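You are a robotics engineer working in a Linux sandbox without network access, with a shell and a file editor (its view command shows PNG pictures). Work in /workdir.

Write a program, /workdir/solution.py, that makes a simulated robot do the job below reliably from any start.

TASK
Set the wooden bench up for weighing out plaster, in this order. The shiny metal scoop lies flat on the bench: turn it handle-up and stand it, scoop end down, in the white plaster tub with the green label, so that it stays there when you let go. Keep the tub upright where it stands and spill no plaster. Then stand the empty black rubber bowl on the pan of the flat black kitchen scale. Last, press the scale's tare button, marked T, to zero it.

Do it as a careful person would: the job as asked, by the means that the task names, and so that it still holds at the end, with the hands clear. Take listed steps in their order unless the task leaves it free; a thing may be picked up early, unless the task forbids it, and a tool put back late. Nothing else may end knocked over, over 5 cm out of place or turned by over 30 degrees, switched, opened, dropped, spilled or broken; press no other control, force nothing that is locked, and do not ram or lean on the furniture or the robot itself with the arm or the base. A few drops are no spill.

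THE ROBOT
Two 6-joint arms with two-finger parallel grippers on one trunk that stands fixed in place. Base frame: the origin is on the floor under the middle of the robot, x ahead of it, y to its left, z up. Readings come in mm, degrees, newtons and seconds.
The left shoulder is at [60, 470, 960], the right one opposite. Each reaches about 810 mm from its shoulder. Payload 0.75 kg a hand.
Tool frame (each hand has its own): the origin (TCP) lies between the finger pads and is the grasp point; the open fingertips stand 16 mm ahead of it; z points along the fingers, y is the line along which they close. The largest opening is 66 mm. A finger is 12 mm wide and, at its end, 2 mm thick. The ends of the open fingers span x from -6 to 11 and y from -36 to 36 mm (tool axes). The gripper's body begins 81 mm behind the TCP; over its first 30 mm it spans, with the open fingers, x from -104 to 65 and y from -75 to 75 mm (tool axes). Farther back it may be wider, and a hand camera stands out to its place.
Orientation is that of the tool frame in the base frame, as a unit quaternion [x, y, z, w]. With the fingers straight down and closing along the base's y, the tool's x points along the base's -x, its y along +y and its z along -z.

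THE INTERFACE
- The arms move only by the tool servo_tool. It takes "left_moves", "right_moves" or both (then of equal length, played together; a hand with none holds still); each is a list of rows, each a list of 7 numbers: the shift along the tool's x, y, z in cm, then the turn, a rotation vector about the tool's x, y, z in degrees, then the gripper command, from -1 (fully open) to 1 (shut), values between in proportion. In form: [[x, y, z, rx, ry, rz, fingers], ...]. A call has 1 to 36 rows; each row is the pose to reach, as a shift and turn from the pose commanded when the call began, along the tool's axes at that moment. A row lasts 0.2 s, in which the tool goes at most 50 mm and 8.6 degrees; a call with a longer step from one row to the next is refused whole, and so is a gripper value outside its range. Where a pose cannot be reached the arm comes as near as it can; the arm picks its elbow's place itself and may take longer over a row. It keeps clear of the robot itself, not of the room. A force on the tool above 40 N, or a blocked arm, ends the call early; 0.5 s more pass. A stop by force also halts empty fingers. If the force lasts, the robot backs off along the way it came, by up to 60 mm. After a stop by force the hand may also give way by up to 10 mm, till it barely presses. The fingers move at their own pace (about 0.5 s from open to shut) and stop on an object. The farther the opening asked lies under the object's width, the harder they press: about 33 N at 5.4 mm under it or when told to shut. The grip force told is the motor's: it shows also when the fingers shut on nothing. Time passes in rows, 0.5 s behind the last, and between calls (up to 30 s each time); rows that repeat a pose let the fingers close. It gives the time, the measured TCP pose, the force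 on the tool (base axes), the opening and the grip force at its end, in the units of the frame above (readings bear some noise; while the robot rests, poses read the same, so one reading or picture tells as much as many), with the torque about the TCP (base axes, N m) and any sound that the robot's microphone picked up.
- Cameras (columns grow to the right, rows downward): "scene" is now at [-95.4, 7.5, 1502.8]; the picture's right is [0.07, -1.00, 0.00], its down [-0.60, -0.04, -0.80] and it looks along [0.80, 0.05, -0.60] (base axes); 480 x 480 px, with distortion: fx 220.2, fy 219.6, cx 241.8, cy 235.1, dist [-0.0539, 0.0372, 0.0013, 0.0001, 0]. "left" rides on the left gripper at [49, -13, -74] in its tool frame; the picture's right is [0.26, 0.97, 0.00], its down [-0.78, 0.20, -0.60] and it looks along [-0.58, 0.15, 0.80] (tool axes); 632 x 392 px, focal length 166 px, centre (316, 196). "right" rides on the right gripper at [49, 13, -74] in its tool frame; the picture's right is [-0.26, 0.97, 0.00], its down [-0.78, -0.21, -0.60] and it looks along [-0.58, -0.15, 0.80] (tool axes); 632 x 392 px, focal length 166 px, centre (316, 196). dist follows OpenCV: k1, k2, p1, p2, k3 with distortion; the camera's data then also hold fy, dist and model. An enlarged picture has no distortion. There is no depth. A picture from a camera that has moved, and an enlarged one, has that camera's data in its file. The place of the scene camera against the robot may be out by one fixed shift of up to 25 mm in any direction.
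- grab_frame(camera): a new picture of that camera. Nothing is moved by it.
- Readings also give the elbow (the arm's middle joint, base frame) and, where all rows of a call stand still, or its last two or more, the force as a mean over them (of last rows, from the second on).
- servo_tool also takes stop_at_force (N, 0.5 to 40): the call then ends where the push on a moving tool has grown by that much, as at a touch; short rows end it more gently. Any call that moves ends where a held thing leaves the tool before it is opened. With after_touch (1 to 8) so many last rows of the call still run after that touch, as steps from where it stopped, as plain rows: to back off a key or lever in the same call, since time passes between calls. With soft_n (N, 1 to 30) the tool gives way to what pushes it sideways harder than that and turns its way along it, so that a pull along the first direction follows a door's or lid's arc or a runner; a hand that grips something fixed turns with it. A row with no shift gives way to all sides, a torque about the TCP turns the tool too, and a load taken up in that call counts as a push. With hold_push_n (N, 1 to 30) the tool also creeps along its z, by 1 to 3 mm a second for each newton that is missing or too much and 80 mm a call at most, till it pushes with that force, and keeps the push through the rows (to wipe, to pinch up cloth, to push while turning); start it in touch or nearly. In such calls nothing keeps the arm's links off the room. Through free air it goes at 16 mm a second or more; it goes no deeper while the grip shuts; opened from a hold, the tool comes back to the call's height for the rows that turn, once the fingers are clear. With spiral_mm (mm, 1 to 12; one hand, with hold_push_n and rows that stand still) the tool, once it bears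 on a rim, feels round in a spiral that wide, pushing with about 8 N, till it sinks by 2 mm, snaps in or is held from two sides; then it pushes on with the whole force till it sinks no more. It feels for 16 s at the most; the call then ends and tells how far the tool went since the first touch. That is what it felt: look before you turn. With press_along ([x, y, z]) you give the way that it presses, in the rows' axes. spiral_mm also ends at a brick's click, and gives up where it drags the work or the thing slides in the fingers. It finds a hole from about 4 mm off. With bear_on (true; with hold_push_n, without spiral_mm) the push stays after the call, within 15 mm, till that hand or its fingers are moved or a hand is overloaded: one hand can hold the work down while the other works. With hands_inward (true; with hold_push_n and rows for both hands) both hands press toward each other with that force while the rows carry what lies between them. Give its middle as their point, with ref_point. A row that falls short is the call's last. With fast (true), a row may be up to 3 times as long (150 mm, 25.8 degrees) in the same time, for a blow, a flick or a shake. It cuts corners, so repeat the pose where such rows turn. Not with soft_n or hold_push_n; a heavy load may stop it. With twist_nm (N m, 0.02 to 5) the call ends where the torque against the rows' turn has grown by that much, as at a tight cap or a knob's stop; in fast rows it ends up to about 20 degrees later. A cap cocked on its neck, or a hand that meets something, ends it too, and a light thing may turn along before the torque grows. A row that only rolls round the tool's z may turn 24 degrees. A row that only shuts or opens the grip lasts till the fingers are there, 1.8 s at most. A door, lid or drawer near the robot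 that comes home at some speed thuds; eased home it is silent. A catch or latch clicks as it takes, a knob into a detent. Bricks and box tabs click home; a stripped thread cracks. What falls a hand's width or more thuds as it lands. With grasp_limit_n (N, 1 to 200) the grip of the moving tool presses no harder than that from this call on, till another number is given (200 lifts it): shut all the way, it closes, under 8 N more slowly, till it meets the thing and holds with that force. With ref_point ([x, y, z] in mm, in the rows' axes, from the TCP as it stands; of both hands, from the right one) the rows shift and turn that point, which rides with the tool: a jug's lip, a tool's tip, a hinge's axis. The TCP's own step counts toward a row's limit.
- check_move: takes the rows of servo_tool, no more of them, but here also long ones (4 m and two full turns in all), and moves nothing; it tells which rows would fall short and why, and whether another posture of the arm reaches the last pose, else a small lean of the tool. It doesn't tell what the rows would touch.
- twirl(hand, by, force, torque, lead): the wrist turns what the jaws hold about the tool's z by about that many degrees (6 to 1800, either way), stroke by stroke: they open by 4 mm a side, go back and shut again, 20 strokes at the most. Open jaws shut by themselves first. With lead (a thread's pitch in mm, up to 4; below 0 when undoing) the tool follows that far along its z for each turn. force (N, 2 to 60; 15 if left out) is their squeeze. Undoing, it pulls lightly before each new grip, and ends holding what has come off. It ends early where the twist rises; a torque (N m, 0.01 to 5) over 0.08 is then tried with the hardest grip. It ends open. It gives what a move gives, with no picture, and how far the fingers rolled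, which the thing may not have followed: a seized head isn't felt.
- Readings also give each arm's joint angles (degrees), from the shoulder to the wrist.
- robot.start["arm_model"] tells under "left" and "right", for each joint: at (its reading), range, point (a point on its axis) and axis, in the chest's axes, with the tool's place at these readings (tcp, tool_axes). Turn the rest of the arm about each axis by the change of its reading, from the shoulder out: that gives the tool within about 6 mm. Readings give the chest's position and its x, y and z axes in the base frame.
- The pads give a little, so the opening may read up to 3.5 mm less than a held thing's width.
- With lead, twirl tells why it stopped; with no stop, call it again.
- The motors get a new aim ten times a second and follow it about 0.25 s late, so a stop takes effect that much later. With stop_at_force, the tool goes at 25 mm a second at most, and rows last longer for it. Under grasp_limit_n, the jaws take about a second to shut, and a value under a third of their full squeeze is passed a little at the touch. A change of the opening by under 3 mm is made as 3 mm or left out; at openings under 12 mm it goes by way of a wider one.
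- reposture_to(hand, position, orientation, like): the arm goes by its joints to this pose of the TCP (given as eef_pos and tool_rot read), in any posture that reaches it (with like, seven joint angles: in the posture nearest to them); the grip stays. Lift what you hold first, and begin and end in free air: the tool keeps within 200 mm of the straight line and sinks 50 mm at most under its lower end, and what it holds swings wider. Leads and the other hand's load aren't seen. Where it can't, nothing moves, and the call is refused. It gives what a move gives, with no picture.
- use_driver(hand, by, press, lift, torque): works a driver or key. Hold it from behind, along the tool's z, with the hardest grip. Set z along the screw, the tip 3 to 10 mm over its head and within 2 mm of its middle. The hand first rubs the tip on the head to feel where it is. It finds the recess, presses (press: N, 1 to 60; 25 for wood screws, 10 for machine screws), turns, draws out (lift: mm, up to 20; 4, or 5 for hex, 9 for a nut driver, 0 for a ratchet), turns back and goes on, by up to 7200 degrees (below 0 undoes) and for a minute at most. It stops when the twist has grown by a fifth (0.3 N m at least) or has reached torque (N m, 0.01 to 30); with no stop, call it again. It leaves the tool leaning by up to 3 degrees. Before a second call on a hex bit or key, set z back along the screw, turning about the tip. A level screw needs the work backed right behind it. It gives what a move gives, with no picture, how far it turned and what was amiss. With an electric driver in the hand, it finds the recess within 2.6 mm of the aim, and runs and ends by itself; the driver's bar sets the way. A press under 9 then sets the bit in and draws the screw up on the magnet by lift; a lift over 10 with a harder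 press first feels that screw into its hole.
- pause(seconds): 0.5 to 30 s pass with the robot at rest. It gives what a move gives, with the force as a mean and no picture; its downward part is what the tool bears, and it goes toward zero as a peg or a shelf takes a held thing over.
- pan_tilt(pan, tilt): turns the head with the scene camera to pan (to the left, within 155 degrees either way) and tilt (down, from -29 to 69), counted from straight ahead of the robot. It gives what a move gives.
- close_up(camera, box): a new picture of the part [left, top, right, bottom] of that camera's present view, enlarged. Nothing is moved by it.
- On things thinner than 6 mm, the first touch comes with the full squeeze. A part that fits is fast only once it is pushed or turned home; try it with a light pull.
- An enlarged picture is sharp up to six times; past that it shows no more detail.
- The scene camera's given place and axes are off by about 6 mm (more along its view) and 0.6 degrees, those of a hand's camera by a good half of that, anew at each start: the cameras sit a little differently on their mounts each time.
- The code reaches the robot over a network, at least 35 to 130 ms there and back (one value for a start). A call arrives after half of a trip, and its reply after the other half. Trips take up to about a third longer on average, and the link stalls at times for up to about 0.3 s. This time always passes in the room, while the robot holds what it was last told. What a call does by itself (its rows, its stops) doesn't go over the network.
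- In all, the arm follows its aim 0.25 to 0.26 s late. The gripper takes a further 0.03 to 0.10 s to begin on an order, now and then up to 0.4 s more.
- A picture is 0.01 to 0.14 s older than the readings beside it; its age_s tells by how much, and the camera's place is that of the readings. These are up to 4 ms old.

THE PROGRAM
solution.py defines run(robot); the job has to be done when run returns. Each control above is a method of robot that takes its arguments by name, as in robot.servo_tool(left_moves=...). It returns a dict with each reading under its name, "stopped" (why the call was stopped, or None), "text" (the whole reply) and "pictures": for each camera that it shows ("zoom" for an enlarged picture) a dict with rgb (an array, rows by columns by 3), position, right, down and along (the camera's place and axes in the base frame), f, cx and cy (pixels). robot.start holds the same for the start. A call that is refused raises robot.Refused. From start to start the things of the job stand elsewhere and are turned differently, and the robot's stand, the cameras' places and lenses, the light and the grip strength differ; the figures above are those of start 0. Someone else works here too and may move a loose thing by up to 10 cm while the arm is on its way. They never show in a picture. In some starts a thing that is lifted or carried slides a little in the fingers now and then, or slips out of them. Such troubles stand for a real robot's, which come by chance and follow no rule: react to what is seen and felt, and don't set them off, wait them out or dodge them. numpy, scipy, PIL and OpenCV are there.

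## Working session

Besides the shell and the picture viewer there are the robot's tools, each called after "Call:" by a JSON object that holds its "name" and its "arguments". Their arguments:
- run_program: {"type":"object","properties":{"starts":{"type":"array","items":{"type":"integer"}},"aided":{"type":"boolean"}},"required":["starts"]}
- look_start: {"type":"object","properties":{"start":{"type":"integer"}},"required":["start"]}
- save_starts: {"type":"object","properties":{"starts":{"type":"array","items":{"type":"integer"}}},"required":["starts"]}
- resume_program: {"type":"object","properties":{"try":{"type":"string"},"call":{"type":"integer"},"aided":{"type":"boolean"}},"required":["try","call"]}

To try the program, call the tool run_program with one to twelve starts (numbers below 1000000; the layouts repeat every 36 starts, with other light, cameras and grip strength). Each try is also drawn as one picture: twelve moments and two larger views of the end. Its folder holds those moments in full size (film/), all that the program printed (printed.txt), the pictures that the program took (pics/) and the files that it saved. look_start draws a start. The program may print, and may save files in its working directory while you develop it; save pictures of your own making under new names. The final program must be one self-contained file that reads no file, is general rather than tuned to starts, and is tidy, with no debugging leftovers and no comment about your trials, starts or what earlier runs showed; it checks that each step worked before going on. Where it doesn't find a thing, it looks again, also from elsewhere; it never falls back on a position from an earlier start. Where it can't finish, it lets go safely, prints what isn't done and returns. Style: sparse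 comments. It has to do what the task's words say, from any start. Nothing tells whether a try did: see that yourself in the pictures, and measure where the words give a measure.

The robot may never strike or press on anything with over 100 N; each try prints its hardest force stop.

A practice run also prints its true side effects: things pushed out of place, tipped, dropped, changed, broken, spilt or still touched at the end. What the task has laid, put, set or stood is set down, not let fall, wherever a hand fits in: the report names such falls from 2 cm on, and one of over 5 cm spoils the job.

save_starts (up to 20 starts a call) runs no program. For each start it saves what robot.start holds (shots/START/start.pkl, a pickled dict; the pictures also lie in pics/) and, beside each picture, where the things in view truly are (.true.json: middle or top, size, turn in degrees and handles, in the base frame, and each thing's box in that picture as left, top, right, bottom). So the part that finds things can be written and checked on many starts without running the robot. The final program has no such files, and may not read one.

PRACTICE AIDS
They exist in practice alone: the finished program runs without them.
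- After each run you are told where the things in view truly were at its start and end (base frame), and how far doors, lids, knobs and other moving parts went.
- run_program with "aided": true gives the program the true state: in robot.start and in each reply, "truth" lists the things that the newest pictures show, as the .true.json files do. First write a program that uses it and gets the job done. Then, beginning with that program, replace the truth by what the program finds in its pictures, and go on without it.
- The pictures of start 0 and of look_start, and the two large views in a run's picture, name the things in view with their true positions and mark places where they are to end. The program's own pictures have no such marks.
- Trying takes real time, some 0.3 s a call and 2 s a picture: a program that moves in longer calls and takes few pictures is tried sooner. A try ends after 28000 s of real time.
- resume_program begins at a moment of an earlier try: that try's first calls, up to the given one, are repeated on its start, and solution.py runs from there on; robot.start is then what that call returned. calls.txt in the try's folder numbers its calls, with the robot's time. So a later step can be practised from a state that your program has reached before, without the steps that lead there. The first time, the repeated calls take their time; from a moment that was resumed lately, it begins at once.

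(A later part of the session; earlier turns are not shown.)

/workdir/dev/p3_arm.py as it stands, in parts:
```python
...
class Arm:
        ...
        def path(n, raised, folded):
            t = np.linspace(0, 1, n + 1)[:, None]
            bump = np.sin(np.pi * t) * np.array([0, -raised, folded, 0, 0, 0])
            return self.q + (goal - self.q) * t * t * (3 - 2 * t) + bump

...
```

View /tmp/end0.png

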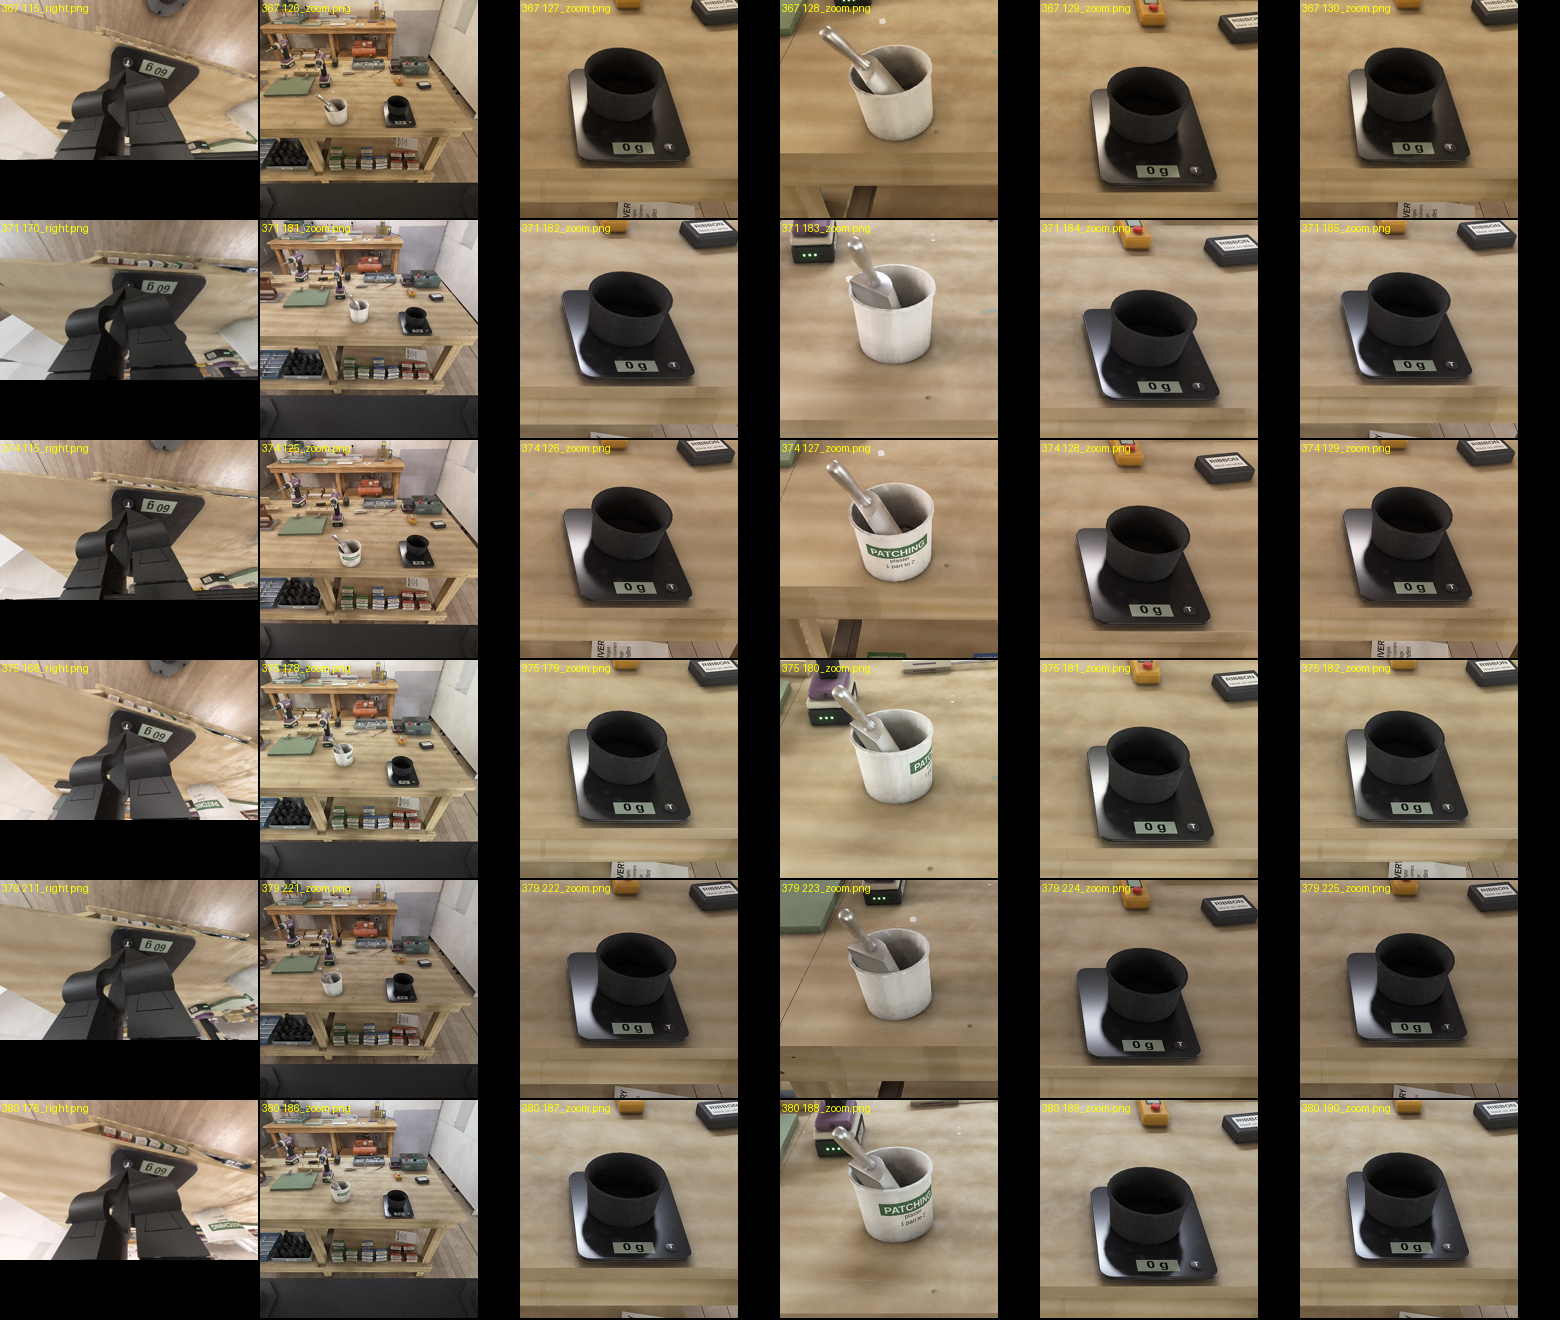

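View /tmp/end1.png

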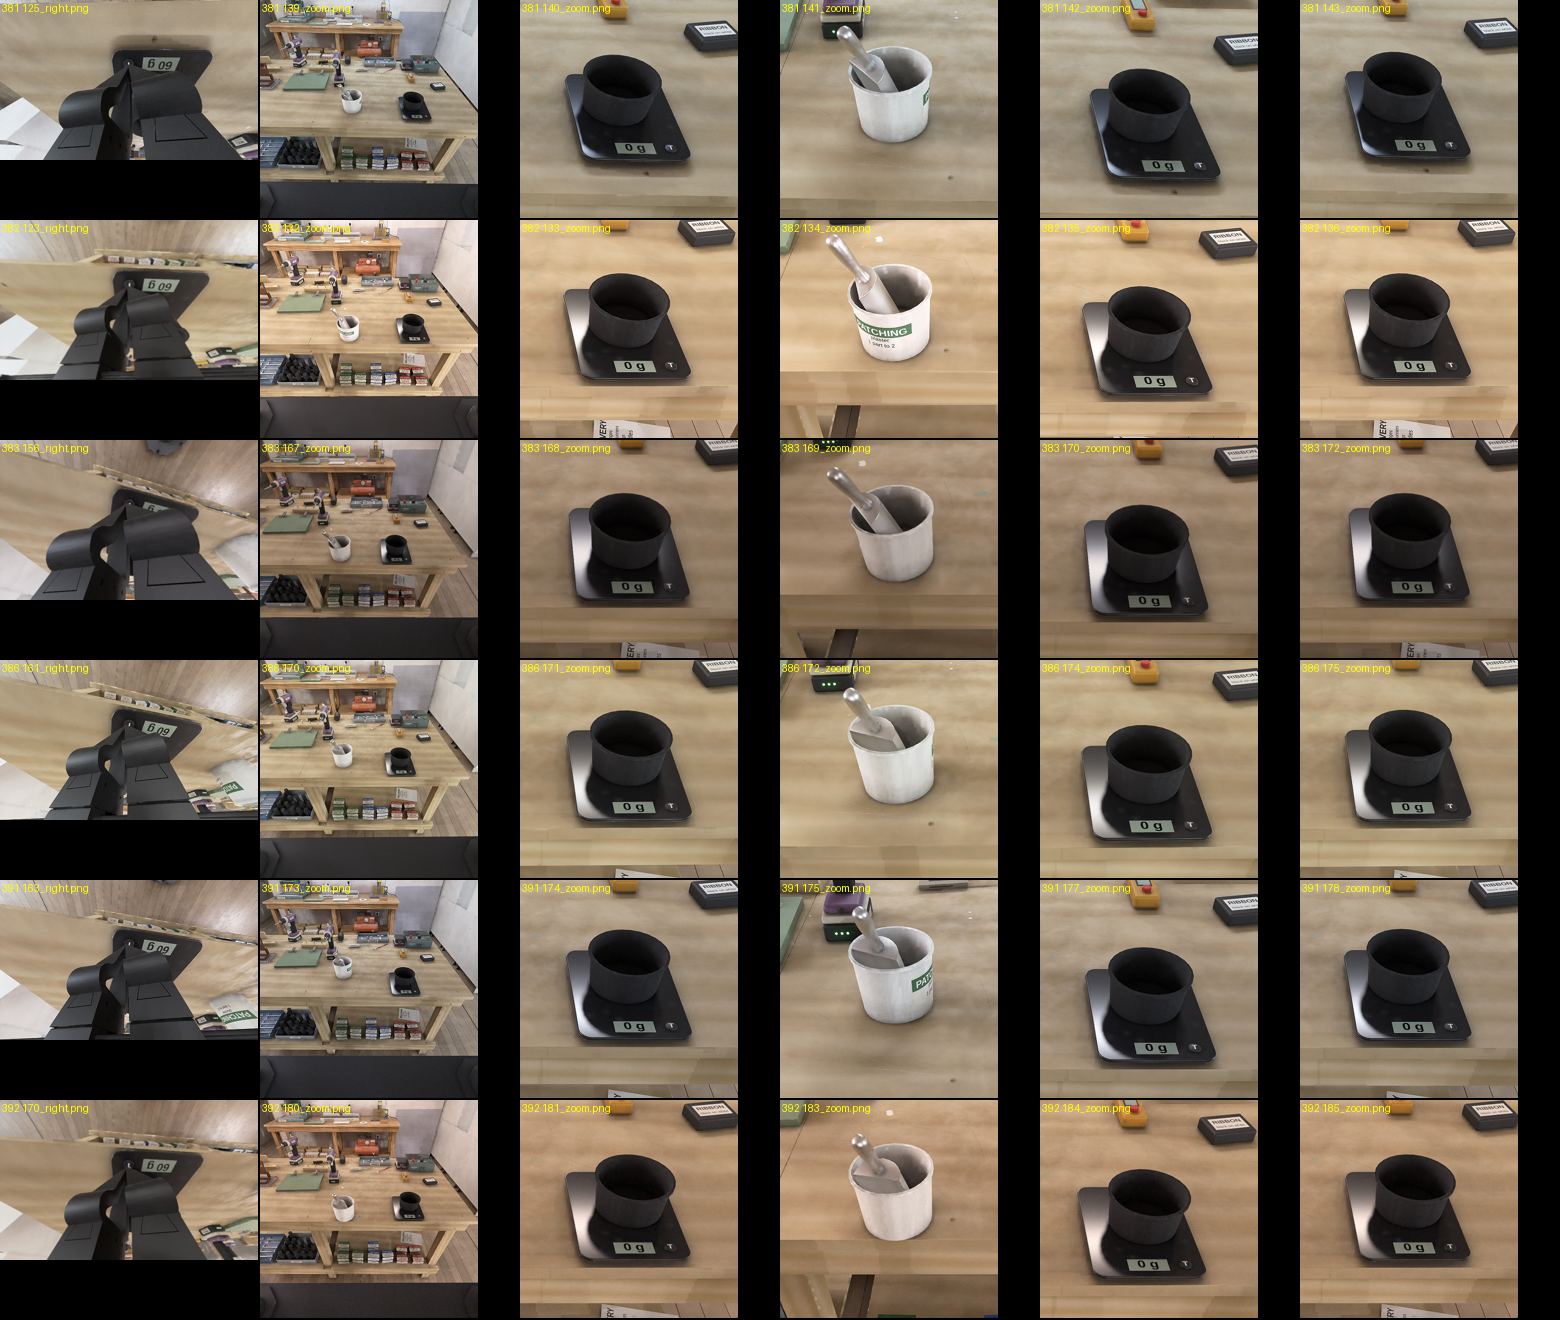

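Call:
{"name": "run_program", "arguments": {"starts": [360,361,362,363,364,365,366,368,369,370,372,373]}}

```text
start 360: the program ran to its end; ended at 161 s after 95 calls; force stops 0; side effects: none; picture: runs/036_start360/film.png
truly, at the start (base frame, mm): flour scoop middle [579.0, 360.0, 901.0], turned -84.0 degrees; plaster tub middle [688.0, 108.0, 930.0], turned 95.0 degrees; rubber bowl middle [569.0, -101.0, 910.0], turned 83.0 degrees; kitchen scale pan top [578.0, -280.0, 898.0], turned -90.0 degrees; kitchen scale middle [560.0, -280.0, 889.0], turned -90.0 degrees
truly, at the end (base frame, mm): flour scoop middle [697.0, 84.0, 988.0], turned -92.0 degrees; plaster tub middle [697.0, 100.0, 930.0], turned 86.0 degrees; rubber bowl middle [580.0, -277.0, 928.0], turned 87.0 degrees; kitchen scale tare button middle [474.0, -335.0, 899.0], slid to -0.0 (shut 0.0, open 2.0)
truly, parts that move: kitchen scale tare button slides from 0 (shut) to 2 (open) mm: -0 at the start, -0 to 2 on the way, -0 at the end; laser measure key slides from 0 (shut) to 4 (open) mm: -0 at the start, -0 to -0 on the way, -0 at the end; cordless driver chuck turns from 0 (shut) to 360 (open) degrees: -0 at the start, -0 to -0 on the way, -0 at the end; cordless driver trigger slides from 0 (shut) to 8 (open) mm: -0 at the start, -0 to -0 on the way, -0 at the end; cordless driver direction switch turns from 0 (shut) to 90 (open) degrees: 0 at the start, 0 to 0 on the way, 0 at the end; third hinge screw slides from 0 (shut) to 10 (open) mm: 0 at the start, 0 to 0 on the way, 0 at the end; fourth hinge screw slides from 0 (shut) to 10 (open) mm: 0 at the start, 0 to 0 on the way, 0 at the end; second hinge screw slides from 0 (shut) to 10 (open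) mm: 0 at the start, 0 to 0 on the way, 0 at the end
Trouble: the left hand has lost its hold.
Done.

start 361: the program ran to its end; ended at 309 s after 174 calls; force stops 0; side effects: none; picture: runs/036_start361/film.png
truly, at the start (base frame, mm): flour scoop middle [529.0, 300.0, 901.0], turned -146.0 degrees; plaster tub middle [612.0, 102.0, 930.0], turned 119.0 degrees; rubber bowl middle [612.0, -90.0, 910.0], turned -50.0 degrees; kitchen scale pan top [578.0, -280.0, 898.0], turned -90.0 degrees; kitchen scale middle [560.0, -280.0, 889.0], turned -90.0 degrees
truly, at the end (base frame, mm): flour scoop middle [599.0, 131.0, 985.0], turned 105.0 degrees; plaster tub middle [611.0, 103.0, 930.0], turned 120.0 degrees; rubber bowl middle [572.0, -298.0, 928.0], turned -36.0 degrees; kitchen scale tare button middle [474.0, -335.0, 899.0], slid to -0.0 (shut 0.0, open 2.0)
truly, parts that move: kitchen scale tare button slides from 0 (shut) to 2 (open) mm: -0 at the start, -0 to 2 on the way, -0 at the end; laser measure key slides from 0 (shut) to 4 (open) mm: -0 at the start, -0 to -0 on the way, -0 at the end; cordless driver chuck turns from 0 (shut) to 360 (open) degrees: -0 at the start, -0 to -0 on the way, -0 at the end; cordless driver trigger slides from 0 (shut) to 8 (open) mm: -0 at the start, -0 to -0 on the way, -0 at the end; cordless driver direction switch turns from 0 (shut) to 90 (open) degrees: 0 at the start, 0 to 0 on the way, 0 at the end
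Trouble: the scoop has moved.
Trouble: the scoop is not seen over the tub.
Done.

start 362: the program ran to its end; ended at 206 s after 119 calls; force stops 0; side effects: none; picture: runs/036_start362/film.png
truly, at the start (base frame, mm): flour scoop middle [676.0, 365.0, 901.0], turned 113.0 degrees; plaster tub middle [692.0, 133.0, 930.0], turned 177.0 degrees; rubber bowl middle [615.0, -67.0, 910.0], turned 94.0 degrees; kitchen scale pan top [628.0, -230.0, 898.0], turned -90.0 degrees
truly, at the end (base frame, mm): flour scoop middle [661.0, 140.0, 986.0], turned 165.0 degrees; plaster tub middle [691.0, 133.0, 930.0], turned 176.0 degrees; rubber bowl middle [630.0, -245.0, 928.0], turned 46.0 degrees; kitchen scale tare button middle [524.0, -285.0, 899.0], slid to -0.0 (shut 0.0, open 2.0)
truly, parts that move: kitchen scale tare button slides from 0 (shut) to 2 (open) mm: -0 at the start, -0 to 2 on the way, -0 at the end; laser measure key slides from 0 (shut) to 4 (open) mm: -0 at the start, -0 to -0 on the way, -0 at the end; cordless driver chuck turns from 0 (shut) to 360 (open) degrees: -0 at the start, -0 to -0 on the way, -0 at the end; cordless driver trigger slides from 0 (shut) to 8 (open) mm: -0 at the start, -0 to -0 on the way, -0 at the end; cordless driver direction switch turns from 0 (shut) to 90 (open) degrees: 0 at the start, 0 to 0 on the way, 0 at the end; third hinge screw slides from 0 (shut) to 10 (open) mm: 0 at the start, 0 to 0 on the way, 0 at the end
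Done.

start 363: the program ran to its end; ended at 188 s after 110 calls; force stops 0; side effects: none; picture: runs/036_start363/film.png
truly, at the start (base frame, mm): flour scoop middle [583.0, 334.0, 901.0], turned 133.0 degrees; plaster tub middle [530.0, 61.0, 930.0], turned 157.0 degrees; rubber bowl middle [594.0, -103.0, 910.0], turned -7.0 degrees; kitchen scale pan top [578.0, -280.0, 898.0], turned -90.0 degrees; kitchen scale tare button middle [474.0, -335.0, 899.0], slid to -0.0 (shut 0.0, open 2.0); kitchen scale middle [560.0, -280.0, 889.0], turned -90.0 degrees
truly, at the end (base frame, mm): flour scoop middle [515.0, 88.0, 984.0], turned 119.0 degrees; plaster tub middle [530.0, 62.0, 930.0], turned 156.0 degrees; rubber bowl middle [577.0, -270.0, 928.0], turned 17.0 degrees; kitchen scale tare button middle [474.0, -335.0, 899.0], slid to -0.0 (shut 0.0, open 2.0)
truly, parts that move: kitchen scale tare button slides from 0 (shut) to 2 (open) mm: -0 at the start, -0 to 2 on the way, -0 at the end; laser measure key slides from 0 (shut) to 4 (open) mm: -0 at the start, -0 to -0 on the way, -0 at the end; cordless driver chuck turns from 0 (shut) to 360 (open) degrees: -0 at the start, -0 to -0 on the way, -0 at the end; cordless driver trigger slides from 0 (shut) to 8 (open) mm: -0 at the start, -0 to -0 on the way, -0 at the end; cordless driver direction switch turns from 0 (shut) to 90 (open) degrees: 0 at the start, 0 to 0 on the way, 0 at the end
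Done.

start 364: the program ran to its end; ended at 192 s after 110 calls; force stops 0; side effects: none; picture: runs/036_start364/film.png
truly, at the start (base frame, mm): flour scoop middle [553.0, 371.0, 901.0], turned 150.0 degrees; plaster tub middle [640.0, 176.0, 930.0], turned 125.0 degrees; rubber bowl middle [528.0, 0.0, 910.0], turned 157.0 degrees; kitchen scale pan top [578.0, -180.0, 898.0], turned -90.0 degrees; kitchen scale tare button middle [474.0, -235.0, 899.0], slid to -0.0 (shut 0.0, open 2.0); kitchen scale middle [560.0, -180.0, 889.0], turned -90.0 degrees
truly, at the end (base frame, mm): flour scoop middle [618.0, 194.0, 979.0], turned 141.0 degrees; plaster tub middle [640.0, 176.0, 930.0], turned 125.0 degrees; rubber bowl middle [581.0, -176.0, 928.0], turned 155.0 degrees; kitchen scale tare button middle [474.0, -235.0, 899.0], slid to -0.0 (shut 0.0, open 2.0)
truly, parts that move: kitchen scale tare button slides from 0 (shut) to 2 (open) mm: -0 at the start, -0 to 2 on the way, -0 at the end; laser measure key slides from 0 (shut) to 4 (open) mm: -0 at the start, -0 to -0 on the way, -0 at the end; cordless driver chuck turns from 0 (shut) to 360 (open) degrees: -0 at the start, -0 to -0 on the way, -0 at the end; cordless driver trigger slides from 0 (shut) to 8 (open) mm: -0 at the start, -0 to -0 on the way, -0 at the end; cordless driver direction switch turns from 0 (shut) to 90 (open) degrees: 0 at the start, 0 to 0 on the way, 0 at the end
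Done.

start 365: the program ran to its end; ended at 243 s after 145 calls; force stops 0; side effects: none; picture: runs/036_start365/film.png
truly, at the start (base frame, mm): flour scoop middle [721.0, 327.0, 901.0], turned -83.0 degrees; plaster tub middle [593.0, 70.0, 930.0], turned 14.0 degrees; rubber bowl middle [635.0, -104.0, 910.0], turned -172.0 degrees; kitchen scale pan top [628.0, -280.0, 898.0], turned -90.0 degrees
truly, at the end (base frame, mm): flour scoop middle [580.0, 96.0, 982.0], turned 120.0 degrees; plaster tub middle [593.0, 71.0, 930.0], turned 14.0 degrees; rubber bowl middle [625.0, -268.0, 928.0], turned 133.0 degrees; kitchen scale tare button middle [524.0, -335.0, 899.0], slid to -0.0 (shut 0.0, open 2.0)
truly, parts that move: kitchen scale tare button slides from 0 (shut) to 2 (open) mm: -0 at the start, -0 to 2 on the way, -0 at the end; laser measure key slides from 0 (shut) to 4 (open) mm: -0 at the start, -0 to -0 on the way, -0 at the end; cordless driver chuck turns from 0 (shut) to 360 (open) degrees: -0 at the start, -0 to -0 on the way, -0 at the end; cordless driver trigger slides from 0 (shut) to 8 (open) mm: -0 at the start, -0 to -0 on the way, -0 at the end; fourth hinge screw slides from 0 (shut) to 10 (open) mm: 0 at the start, 0 to 0 on the way, 0 at the end; third hinge screw slides from 0 (shut) to 10 (open) mm: 0 at the start, 0 to 0 on the way, 0 at the end; second hinge screw slides from 0 (shut) to 10 (open) mm: 0 at the start, 0 to 0 on the way, 0 at the end; cordless driver direction switch turns from 0 (shut) to 90 (open) degrees: 0 at the start, 0 to 0 on the way, 0 at the end
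Done.

start 366: the program ran to its end; ended at 179 s after 112 calls; force stops 0; side effects: none; picture: runs/036_start366/film.png
truly, at the start (base frame, mm): flour scoop middle [503.0, 308.0, 901.0], turned -73.0 degrees; plaster tub middle [634.0, 106.0, 930.0], turned 15.0 degrees; rubber bowl middle [593.0, -72.0, 910.0], turned -168.0 degrees; kitchen scale pan top [578.0, -280.0, 898.0], turned -90.0 degrees; kitchen scale middle [560.0, -280.0, 889.0], turned -90.0 degrees
truly, at the end (base frame, mm): flour scoop middle [623.0, 135.0, 986.0], turned 126.0 degrees; plaster tub middle [634.0, 106.0, 930.0], turned 15.0 degrees; rubber bowl middle [578.0, -278.0, 928.0], turned -163.0 degrees; kitchen scale tare button middle [474.0, -335.0, 899.0], slid to -0.0 (shut 0.0, open 2.0)
truly, parts that move: kitchen scale tare button slides from 0 (shut) to 2 (open) mm: -0 at the start, -0 to 2 on the way, -0 at the end; cordless driver chuck turns from 0 (shut) to 360 (open) degrees: -0 at the start, -0 to -0 on the way, -0 at the end; cordless driver trigger slides from 0 (shut) to 8 (open) mm: -0 at the start, -0 to -0 on the way, -0 at the end; fourth hinge screw slides from 0 (shut) to 10 (open) mm: 0 at the start, 0 to 0 on the way, 0 at the end; cordless driver direction switch turns from 0 (shut) to 90 (open) degrees: 0 at the start, 0 to 0 on the way, 0 at the end; third hinge screw slides from 0 (shut) to 10 (open) mm: 0 at the start, 0 to 0 on the way, 0 at the end; laser measure key slides from 0 (shut) to 4 (open) mm: -0 at the start, -0 to -0 on the way, -0 at the end
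Done.

start 368: the program ran to its end; ended at 191 s after 112 calls; force stops 0; side effects: none; picture: runs/036_start368/film.png
truly, at the start (base frame, mm): flour scoop middle [608.0, 368.0, 901.0], turned -130.0 degrees; plaster tub middle [553.0, 126.0, 930.0], turned 101.0 degrees; rubber bowl middle [597.0, -54.0, 910.0], turned -65.0 degrees; kitchen scale pan top [635.0, -230.0, 898.0], turned -90.0 degrees
truly, at the end (base frame, mm): flour scoop middle [538.0, 153.0, 983.0], turned 120.0 degrees; plaster tub middle [553.0, 127.0, 930.0], turned 101.0 degrees; rubber bowl middle [640.0, -230.0, 928.0], turned -115.0 degrees; kitchen scale tare button middle [531.0, -285.0, 899.0], slid to -0.0 (shut 0.0, open 2.0)
truly, parts that move: kitchen scale tare button slides from 0 (shut) to 2 (open) mm: -0 at the start, -0 to 2 on the way, -0 at the end; laser measure key slides from 0 (shut) to 4 (open) mm: -0 at the start, -0 to -0 on the way, -0 at the end; cordless driver chuck turns from 0 (shut) to 360 (open) degrees: -0 at the start, -0 to -0 on the way, -0 at the end; cordless driver trigger slides from 0 (shut) to 8 (open) mm: -0 at the start, -0 to -0 on the way, -0 at the end; cordless driver direction switch turns from 0 (shut) to 90 (open) degrees: 0 at the start, 0 to 0 on the way, 0 at the end
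Done.

start 369: the program ran to its end; ended at 234 s after 140 calls; force stops 0; side effects: none; picture: runs/036_start369/film.png
truly, at the start (base frame, mm): flour scoop middle [663.0, 275.0, 901.0], turned 91.0 degrees; plaster tub middle [538.0, 105.0, 930.0], turned -89.0 degrees; rubber bowl middle [649.0, -88.0, 910.0], turned 47.0 degrees; kitchen scale pan top [578.0, -280.0, 898.0], turned -90.0 degrees; kitchen scale middle [560.0, -280.0, 889.0], turned -90.0 degrees
truly, at the end (base frame, mm): flour scoop middle [517.0, 129.0, 983.0], turned 134.0 degrees; plaster tub middle [537.0, 107.0, 930.0], turned -92.0 degrees; rubber bowl middle [572.0, -287.0, 928.0], turned 9.0 degrees; kitchen scale tare button middle [474.0, -335.0, 899.0], slid to -0.0 (shut 0.0, open 2.0)
truly, parts that move: kitchen scale tare button slides from 0 (shut) to 2 (open) mm: -0 at the start, -0 to 2 on the way, -0 at the end; laser measure key slides from 0 (shut) to 4 (open) mm: -0 at the start, -0 to -0 on the way, -0 at the end; cordless driver chuck turns from 0 (shut) to 360 (open) degrees: -0 at the start, -0 to -0 on the way, -0 at the end; cordless driver trigger slides from 0 (shut) to 8 (open) mm: -0 at the start, -0 to -0 on the way, -0 at the end; cordless driver direction switch turns from 0 (shut) to 90 (open) degrees: 0 at the start, 0 to 0 on the way, 0 at the end; fourth hinge screw slides from 0 (shut) to 10 (open) mm: 0 at the start, 0 to 0 on the way, 0 at the end; third hinge screw slides from 0 (shut) to 10 (open) mm: 0 at the start, 0 to 0 on the way, 0 at the end
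Done.

start 370: the program ran to its end; ended at 191 s after 113 calls; force stops 0; side effects: none; picture: runs/036_start370/film.png
truly, at the start (base frame, mm): flour scoop middle [564.0, 406.0, 901.0], turned -62.0 degrees; plaster tub middle [496.0, 176.0, 930.0], turned -176.0 degrees; rubber bowl middle [641.0, -51.0, 910.0], turned 21.0 degrees; kitchen scale pan top [578.0, -230.0, 898.0], turned -90.0 degrees; kitchen scale tare button middle [474.0, -285.0, 899.0], slid to -0.0 (shut 0.0, open 2.0); kitchen scale middle [560.0, -230.0, 889.0], turned -90.0 degrees
truly, at the end (base frame, mm): flour scoop middle [482.0, 203.0, 984.0], turned 102.0 degrees; plaster tub middle [495.0, 177.0, 930.0], turned -176.0 degrees; rubber bowl middle [583.0, -219.0, 928.0], turned -19.0 degrees; kitchen scale pan top [578.0, -230.0, 898.0], turned -90.0 degrees; kitchen scale tare button middle [474.0, -285.0, 899.0], slid to -0.0 (shut 0.0, open 2.0)
truly, parts that move: kitchen scale tare button slides from 0 (shut) to 2 (open) mm: -0 at the start, -0 to 2 on the way, -0 at the end; laser measure key slides from 0 (shut) to 4 (open) mm: -0 at the start, -0 to -0 on the way, -0 at the end; cordless driver chuck turns from 0 (shut) to 360 (open) degrees: -0 at the start, -0 to -0 on the way, -0 at the end; cordless driver trigger slides from 0 (shut) to 8 (open) mm: -0 at the start, -0 to -0 on the way, -0 at the end; cordless driver direction switch turns from 0 (shut) to 90 (open) degrees: 0 at the start, 0 to 0 on the way, 0 at the end; second hinge screw slides from 0 (shut) to 10 (open) mm: 0 at the start, 0 to 0 on the way, 0 at the end
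Done.

start 372: the program ran to its end; ended at 255 s after 149 calls; force stops 0; side effects: none; picture: runs/036_start372/film.png
truly, at the start (base frame, mm): flour scoop middle [612.0, 239.0, 901.0], turned -1.0 degrees; plaster tub middle [641.0, 90.0, 930.0], turned -130.0 degrees; rubber bowl middle [563.0, -107.0, 910.0], turned 78.0 degrees; kitchen scale pan top [578.0, -280.0, 898.0], turned -90.0 degrees; kitchen scale tare button middle [474.0, -335.0, 899.0], slid to -0.0 (shut 0.0, open 2.0); kitchen scale middle [560.0, -280.0, 889.0], turned -90.0 degrees
truly, at the end (base frame, mm): flour scoop middle [624.0, 113.0, 983.0], turned 125.0 degrees; plaster tub middle [641.0, 90.0, 930.0], turned -130.0 degrees; rubber bowl middle [585.0, -274.0, 928.0], turned 39.0 degrees; kitchen scale tare button middle [474.0, -335.0, 899.0], slid to -0.0 (shut 0.0, open 2.0)
truly, parts that move: kitchen scale tare button slides from 0 (shut) to 2 (open) mm: -0 at the start, -0 to 2 on the way, -0 at the end; laser measure key slides from 0 (shut) to 4 (open) mm: -0 at the start, -0 to -0 on the way, -0 at the end; cordless driver chuck turns from 0 (shut) to 360 (open) degrees: -0 at the start, -0 to -0 on the way, -0 at the end; cordless driver trigger slides from 0 (shut) to 8 (open) mm: -0 at the start, -0 to -0 on the way, -0 at the end; cordless driver direction switch turns from 0 (shut) to 90 (open) degrees: 0 at the start, 0 to 0 on the way, 0 at the end; fourth hinge screw slides from 0 (shut) to 10 (open) mm: 0 at the start, 0 to 0 on the way, 0 at the end; third hinge screw slides from 0 (shut) to 10 (open) mm: 0 at the start, 0 to 0 on the way, 0 at the end; third rail dowel slides from 0 (shut) to 14 (open) mm: 0 at the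 start, 0 to 0 on the way, 0 at the end
Done.

start 373: the program ran to its end; ended at 273 s after 155 calls; force stops 0; side effects: none; picture: runs/036_start373/film.png
truly, at the start (base frame, mm): flour scoop middle [529.0, 417.0, 901.0], turned -136.0 degrees; plaster tub middle [690.0, 111.0, 930.0], turned 119.0 degrees; rubber bowl middle [512.0, 45.0, 910.0], turned -169.0 degrees; kitchen scale pan top [578.0, -180.0, 898.0], turned -90.0 degrees; kitchen scale middle [560.0, -180.0, 889.0], turned -90.0 degrees
truly, at the end (base frame, mm): flour scoop middle [674.0, 134.0, 981.0], turned 102.0 degrees; plaster tub middle [690.0, 111.0, 930.0], turned 119.0 degrees; rubber bowl middle [574.0, -178.0, 928.0], turned -154.0 degrees; kitchen scale tare button middle [474.0, -235.0, 899.0], slid to -0.0 (shut 0.0, open 2.0)
truly, parts that move: kitchen scale tare button slides from 0 (shut) to 2 (open) mm: -0 at the start, -0 to 2 on the way, -0 at the end; laser measure key slides from 0 (shut) to 4 (open) mm: -0 at the start, -0 to -0 on the way, -0 at the end; cordless driver chuck turns from 0 (shut) to 360 (open) degrees: -0 at the start, -0 to -0 on the way, -0 at the end; cordless driver trigger slides from 0 (shut) to 8 (open) mm: -0 at the start, -0 to -0 on the way, -0 at the end; cordless driver direction switch turns from 0 (shut) to 90 (open) degrees: 0 at the start, 0 to 0 on the way, 0 at the end
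Trouble: the scoop has turned in the fingers.
Done.
```

```bash
cd /workdir && python3 - <<'E'
import glob,os
from PIL import Image, ImageDraw
ds=sorted(glob.glob('runs/036_start*'))
W=Image.new('RGB',(6*250,4*250))
for i,d in enumerate(ds):
    fs=sorted(glob.glob(d+'/pics/*.png'))
    z=[f for f in fs if 'zoom' in f][-5:]
    for j,f in enumerate([z[2],z[4]]):
        im=Image.open(f).convert('RGB'); im.thumbnail((248,248))
        x=((i%3)*2+j)*250;y=(i//3)*250
        W.paste(im,(x,y))
        ImageDraw.Draw(W).text((x+2,y+2),d[-3:]+' '+os.path.basename(f),fill=(255,255,0))
W.save('/tmp/end2.png')
E
cut -c1-220 runs/036_start360/calls.txt | sed -n 20,62p; ls runs/036_start360/pics | grep png | tr '\n' ' '
```

```text
20 35.6 s pause
21 35.7 s grab_frame
22 37.5 s servo_tool
23 38.7 s pause
24 38.7 s grab_frame
25 40.6 s servo_tool
26 41.9 s servo_tool
27 43.7 s servo_tool
28 44.9 s pause
29 44.9 s grab_frame
30 52.1 s servo_tool
31 54.1 s servo_tool
32 56.0 s servo_tool
33 56.8 s reposture_to
34 64.4 s servo_tool
35 66.0 s servo_tool
36 67.1 s pause
37 67.2 s close_up
38 67.4 s close_up
39 75.6 s servo_tool
40 77.3 s servo_tool
41 77.3 s close_up
42 78.8 s close_up
43 79.6 s close_up
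44 80.6 s close_up
45 89.6 s servo_tool
46 91.0 s servo_tool
47 92.1 s pause
48 92.2 s grab_frame
49 94.2 s servo_tool
50 95.3 s pause
51 95.4 s grab_frame
52 97.4 s servo_tool
53 98.4 s servo_tool
54 99.3 s servo_tool
55 100.7 s servo_tool
56 102.5 s servo_tool
57 105.7 s servo_tool
58 106.8 s servo_tool
59 107.8 s servo_tool
60 108.9 s servo_tool
61 110.1 s servo_tool
62 111.3 s servo_tool
000_left.png 000_right.png 000_scene.png 005_scene.png 006_zoom.png 007_zoom.png 008_zoom.png 009_zoom.png 010_zoom.png 015_right.png 018_scene.png 019_right.png 021_zoom.png 022_zoom.png 026_left.png 029_left.png 035_left.png 045_zoom.png 046_zoom.png 050_zoom.png 051_zoom.png 052_zoom.png 053_zoom.png 059_right.png 063_right.png 085_zoom.png 086_zoom.png 087_zoom.png 088_zoom.png 092_right.png 094_right.png 099_right.png 110_zoom.png 111_zoom.png 112_zoom.png 114_zoom.png 115_zoom.png 
```

View /tmp/end2.png

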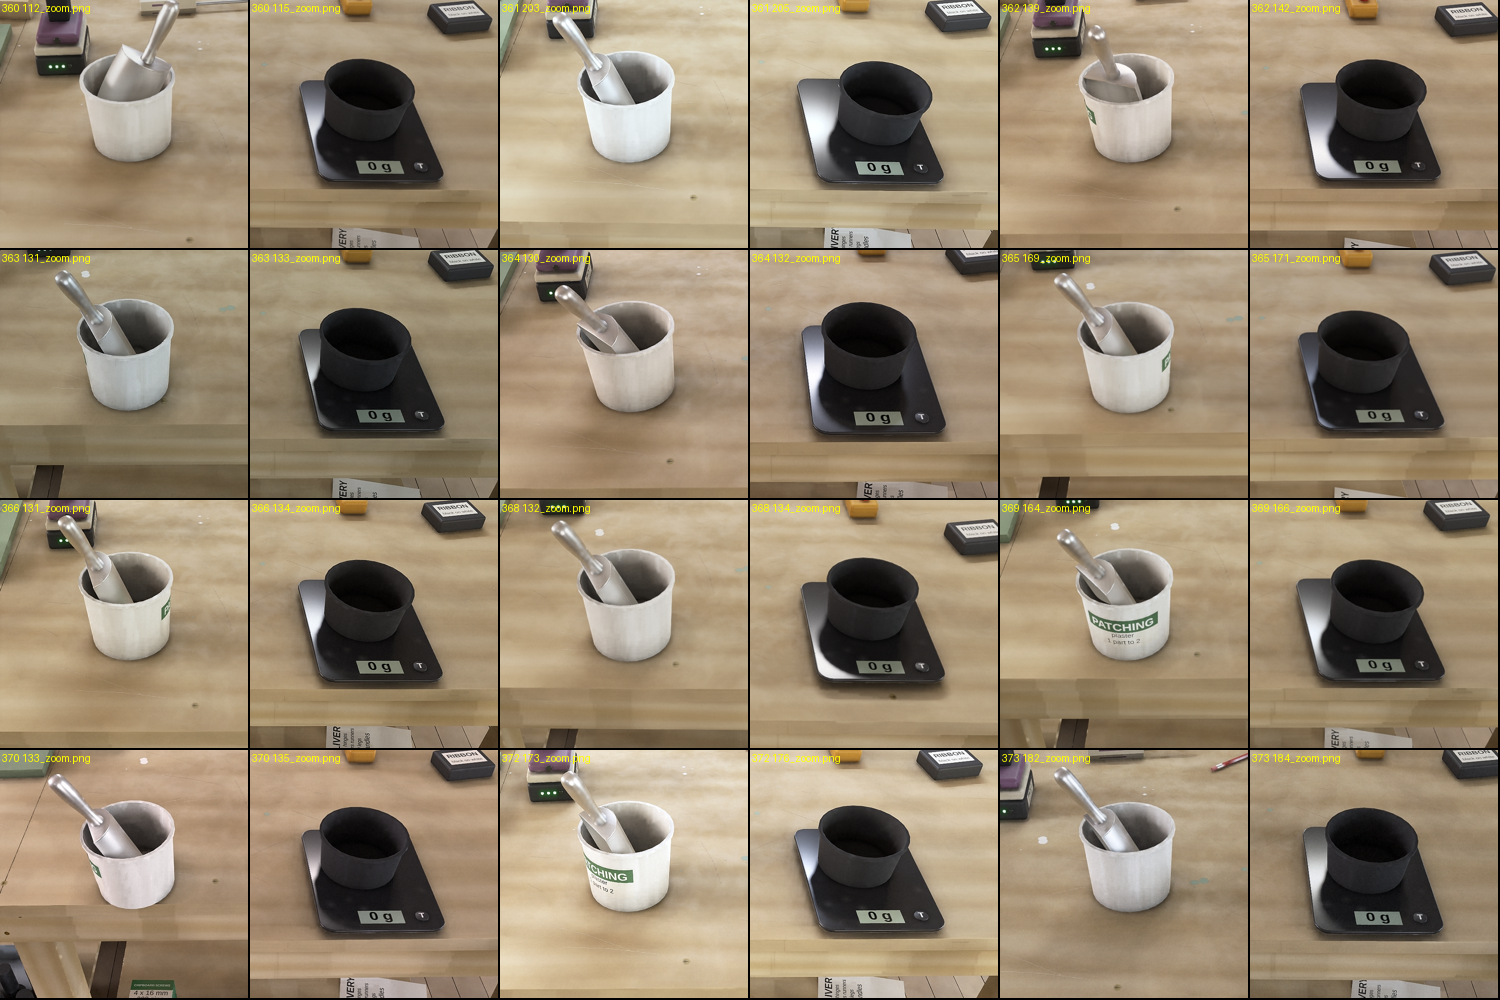

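```bash
cd /workdir && python3 - <<'E'
import glob,os
from PIL import Image, ImageDraw
d='runs/036_start360'
fs=[d+'/pics/'+n for n in ['035_left.png','045_zoom.png','046_zoom.png','050_zoom.png','051_zoom.png','052_zoom.png']]+sorted(glob.glob(d+'/film/*.png'))[3:6]
W=Image.new('RGB',(3*480,3*420))
for i,f in enumerate(fs):
    im=Image.open(f).convert('RGB'); im.thumbnail((478,418))
    x=(i%3)*480;y=(i//3)*420
    W.paste(im,(x,y)); ImageDraw.Draw(W).text((x+2,y+2),os.path.basename(f),fill=(255,255,0))
W.save('/tmp/s360.png')
E
grep -n "lost its hold" -B22 -A6 solution.py | head -90; grep -n "^def \|^class \|    def " solution.py | sed -n 40,110p
```

```text
412-
413-    def __init__(self, robot, side):
414-        self.robot, self.side = robot, side
415-        start = robot.start
416-        self.shoulder = np.add(start["chest position"], start["arm_model"][side]["point"][1])
417-        self.signs = np.array([-1, 1, 1, -1, 1, -1]) if side == "left" else np.ones(6)
418-        self.load = None
419-        self.read(start)
420-        self.aim = self.pose
421-        self.aim_known = False
422-        self.rising = np.zeros(6, int)
423-        self.extra_lag = np.zeros((2, 6))
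424-        self.opening = WIDEST
425-
426-    def read(self, reply):
427-        side = self.side
428-        self.reply = reply
429-        self.pose = tool_pose(reply, side)
430-        self.q = np.delete(reply[side + "_joint angles"], 2) * self.signs * DEG + JOINT_ZERO
431-        self.width = reply[side + "_width"]
432-        if self.load and self.width < EMPTY:
433-            self.load = None
434:            raise Failed(f"the {side} hand has lost its hold")
435-
436-    def forward(self, q):
437-        upper = rot_z(q[..., 0]) @ rot_y(q[..., 1])
438-        fore = upper @ rot_y(q[..., 2])
439-        tool = fore @ rot_z(q[..., 3]) @ rot_y(q[..., 4]) @ rot_z(q[..., 5])
440-        return self.shoulder + UPPER_ARM * upper[..., 2] + FOREARM * fore[..., 2] + HAND * tool[..., 2], tool
302:def fit(views, look, pose, spread, coarse=8.0, least=0.4):
318:def settle(view, lie, near, within, loose=False, least=0.4):
325:def search(view, lie, low, high, loose=False):
341:def shows_zero(view, scale):
362:def hand_points(opening):
375:def finger_parts(opening):
382:def hand_parts(opening):
386:def clearance(points, posts):
397:def tool_pose(reply, side):
402:class Load:
410:class Arm:
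413:    def __init__(self, robot, side):
426:    def read(self, reply):
436:    def forward(self, q):
442:    def stretch(self, pose):
445:    def joints(self, pose, near=None):
460:    def can_reach(self, pose):
464:    def strain(self, *poses):
476:    def commands(self, path):
487:    def follow(self, path, step=30.0, turn=6.0, free=True):
506:    def send(self, poses):
517:    def reposture(self, q):
525:    def fingers(self, opening):
529:    def release(self, opening):
533:    def line(self, goal, step=20.0):
542:    def reach(self, goal, within=4.0):
552:    def feel(self, goal, beyond, step=6.0, lag=9.0):
562:    def heard(self, sound):
565:    def travel(self, goal, posts):
578:    def arch(self, goal, posts, points):
579:        def path(n, raised, folded):
584:        def cost(shape):
611:def ranked(options):
616:def cheapest(options):
620:def crowding(poses, points, posts, wanted=25.0):
629:def standing_scoop(tub, facing, height):
635:def plan_standing(arm, tub, held, posts):
648:def plan_watch(arm, tub):
660:class HandleGrip:
667:    def opening(self):
670:    def on(self, scoop):
678:    def held(self, scoop):
681:    def hover(self, scoop):
684:    def looks(self, scoop):
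688:    def cost(self, arm, scoop, posts):
695:class WallGrip:
704:    def opening(self):
707:    def rim(self, bowl):
710:    def on(self, bowl):
716:    def held(self, bowl):
721:    def hover(self, bowl):
724:    def looks(self, bowl):
727:    def cost(self, arm, bowl, posts):
736:def plan_scoop(arm, scoop, tub, posts):
748:def plan_any_grip(arm, scoop, posts):
753:def free_places(arm, posts, turn):
767:def plan_laying(arm, tub, posts):
777:def plan_setting(arm, spot, held, posts):
790:def wall_grips(arm, bowl, posts):
797:def plan_bowl(arm, bowl, spot, posts):
806:def plan_handover(arm, other, posts):
816:def plan_press(arm, button, posts):
828:class Bench:
831:    def __init__(self, robot, arms):
839:    def steady(self):
845:    def view(self, reply, name):
851:    def whole(self, camera):
854:    def zoom(self, camera, box):
857:    def scene_at(self, pose):
860:    def from_hand(self, arm):
864:    def error_at(self, point):
```

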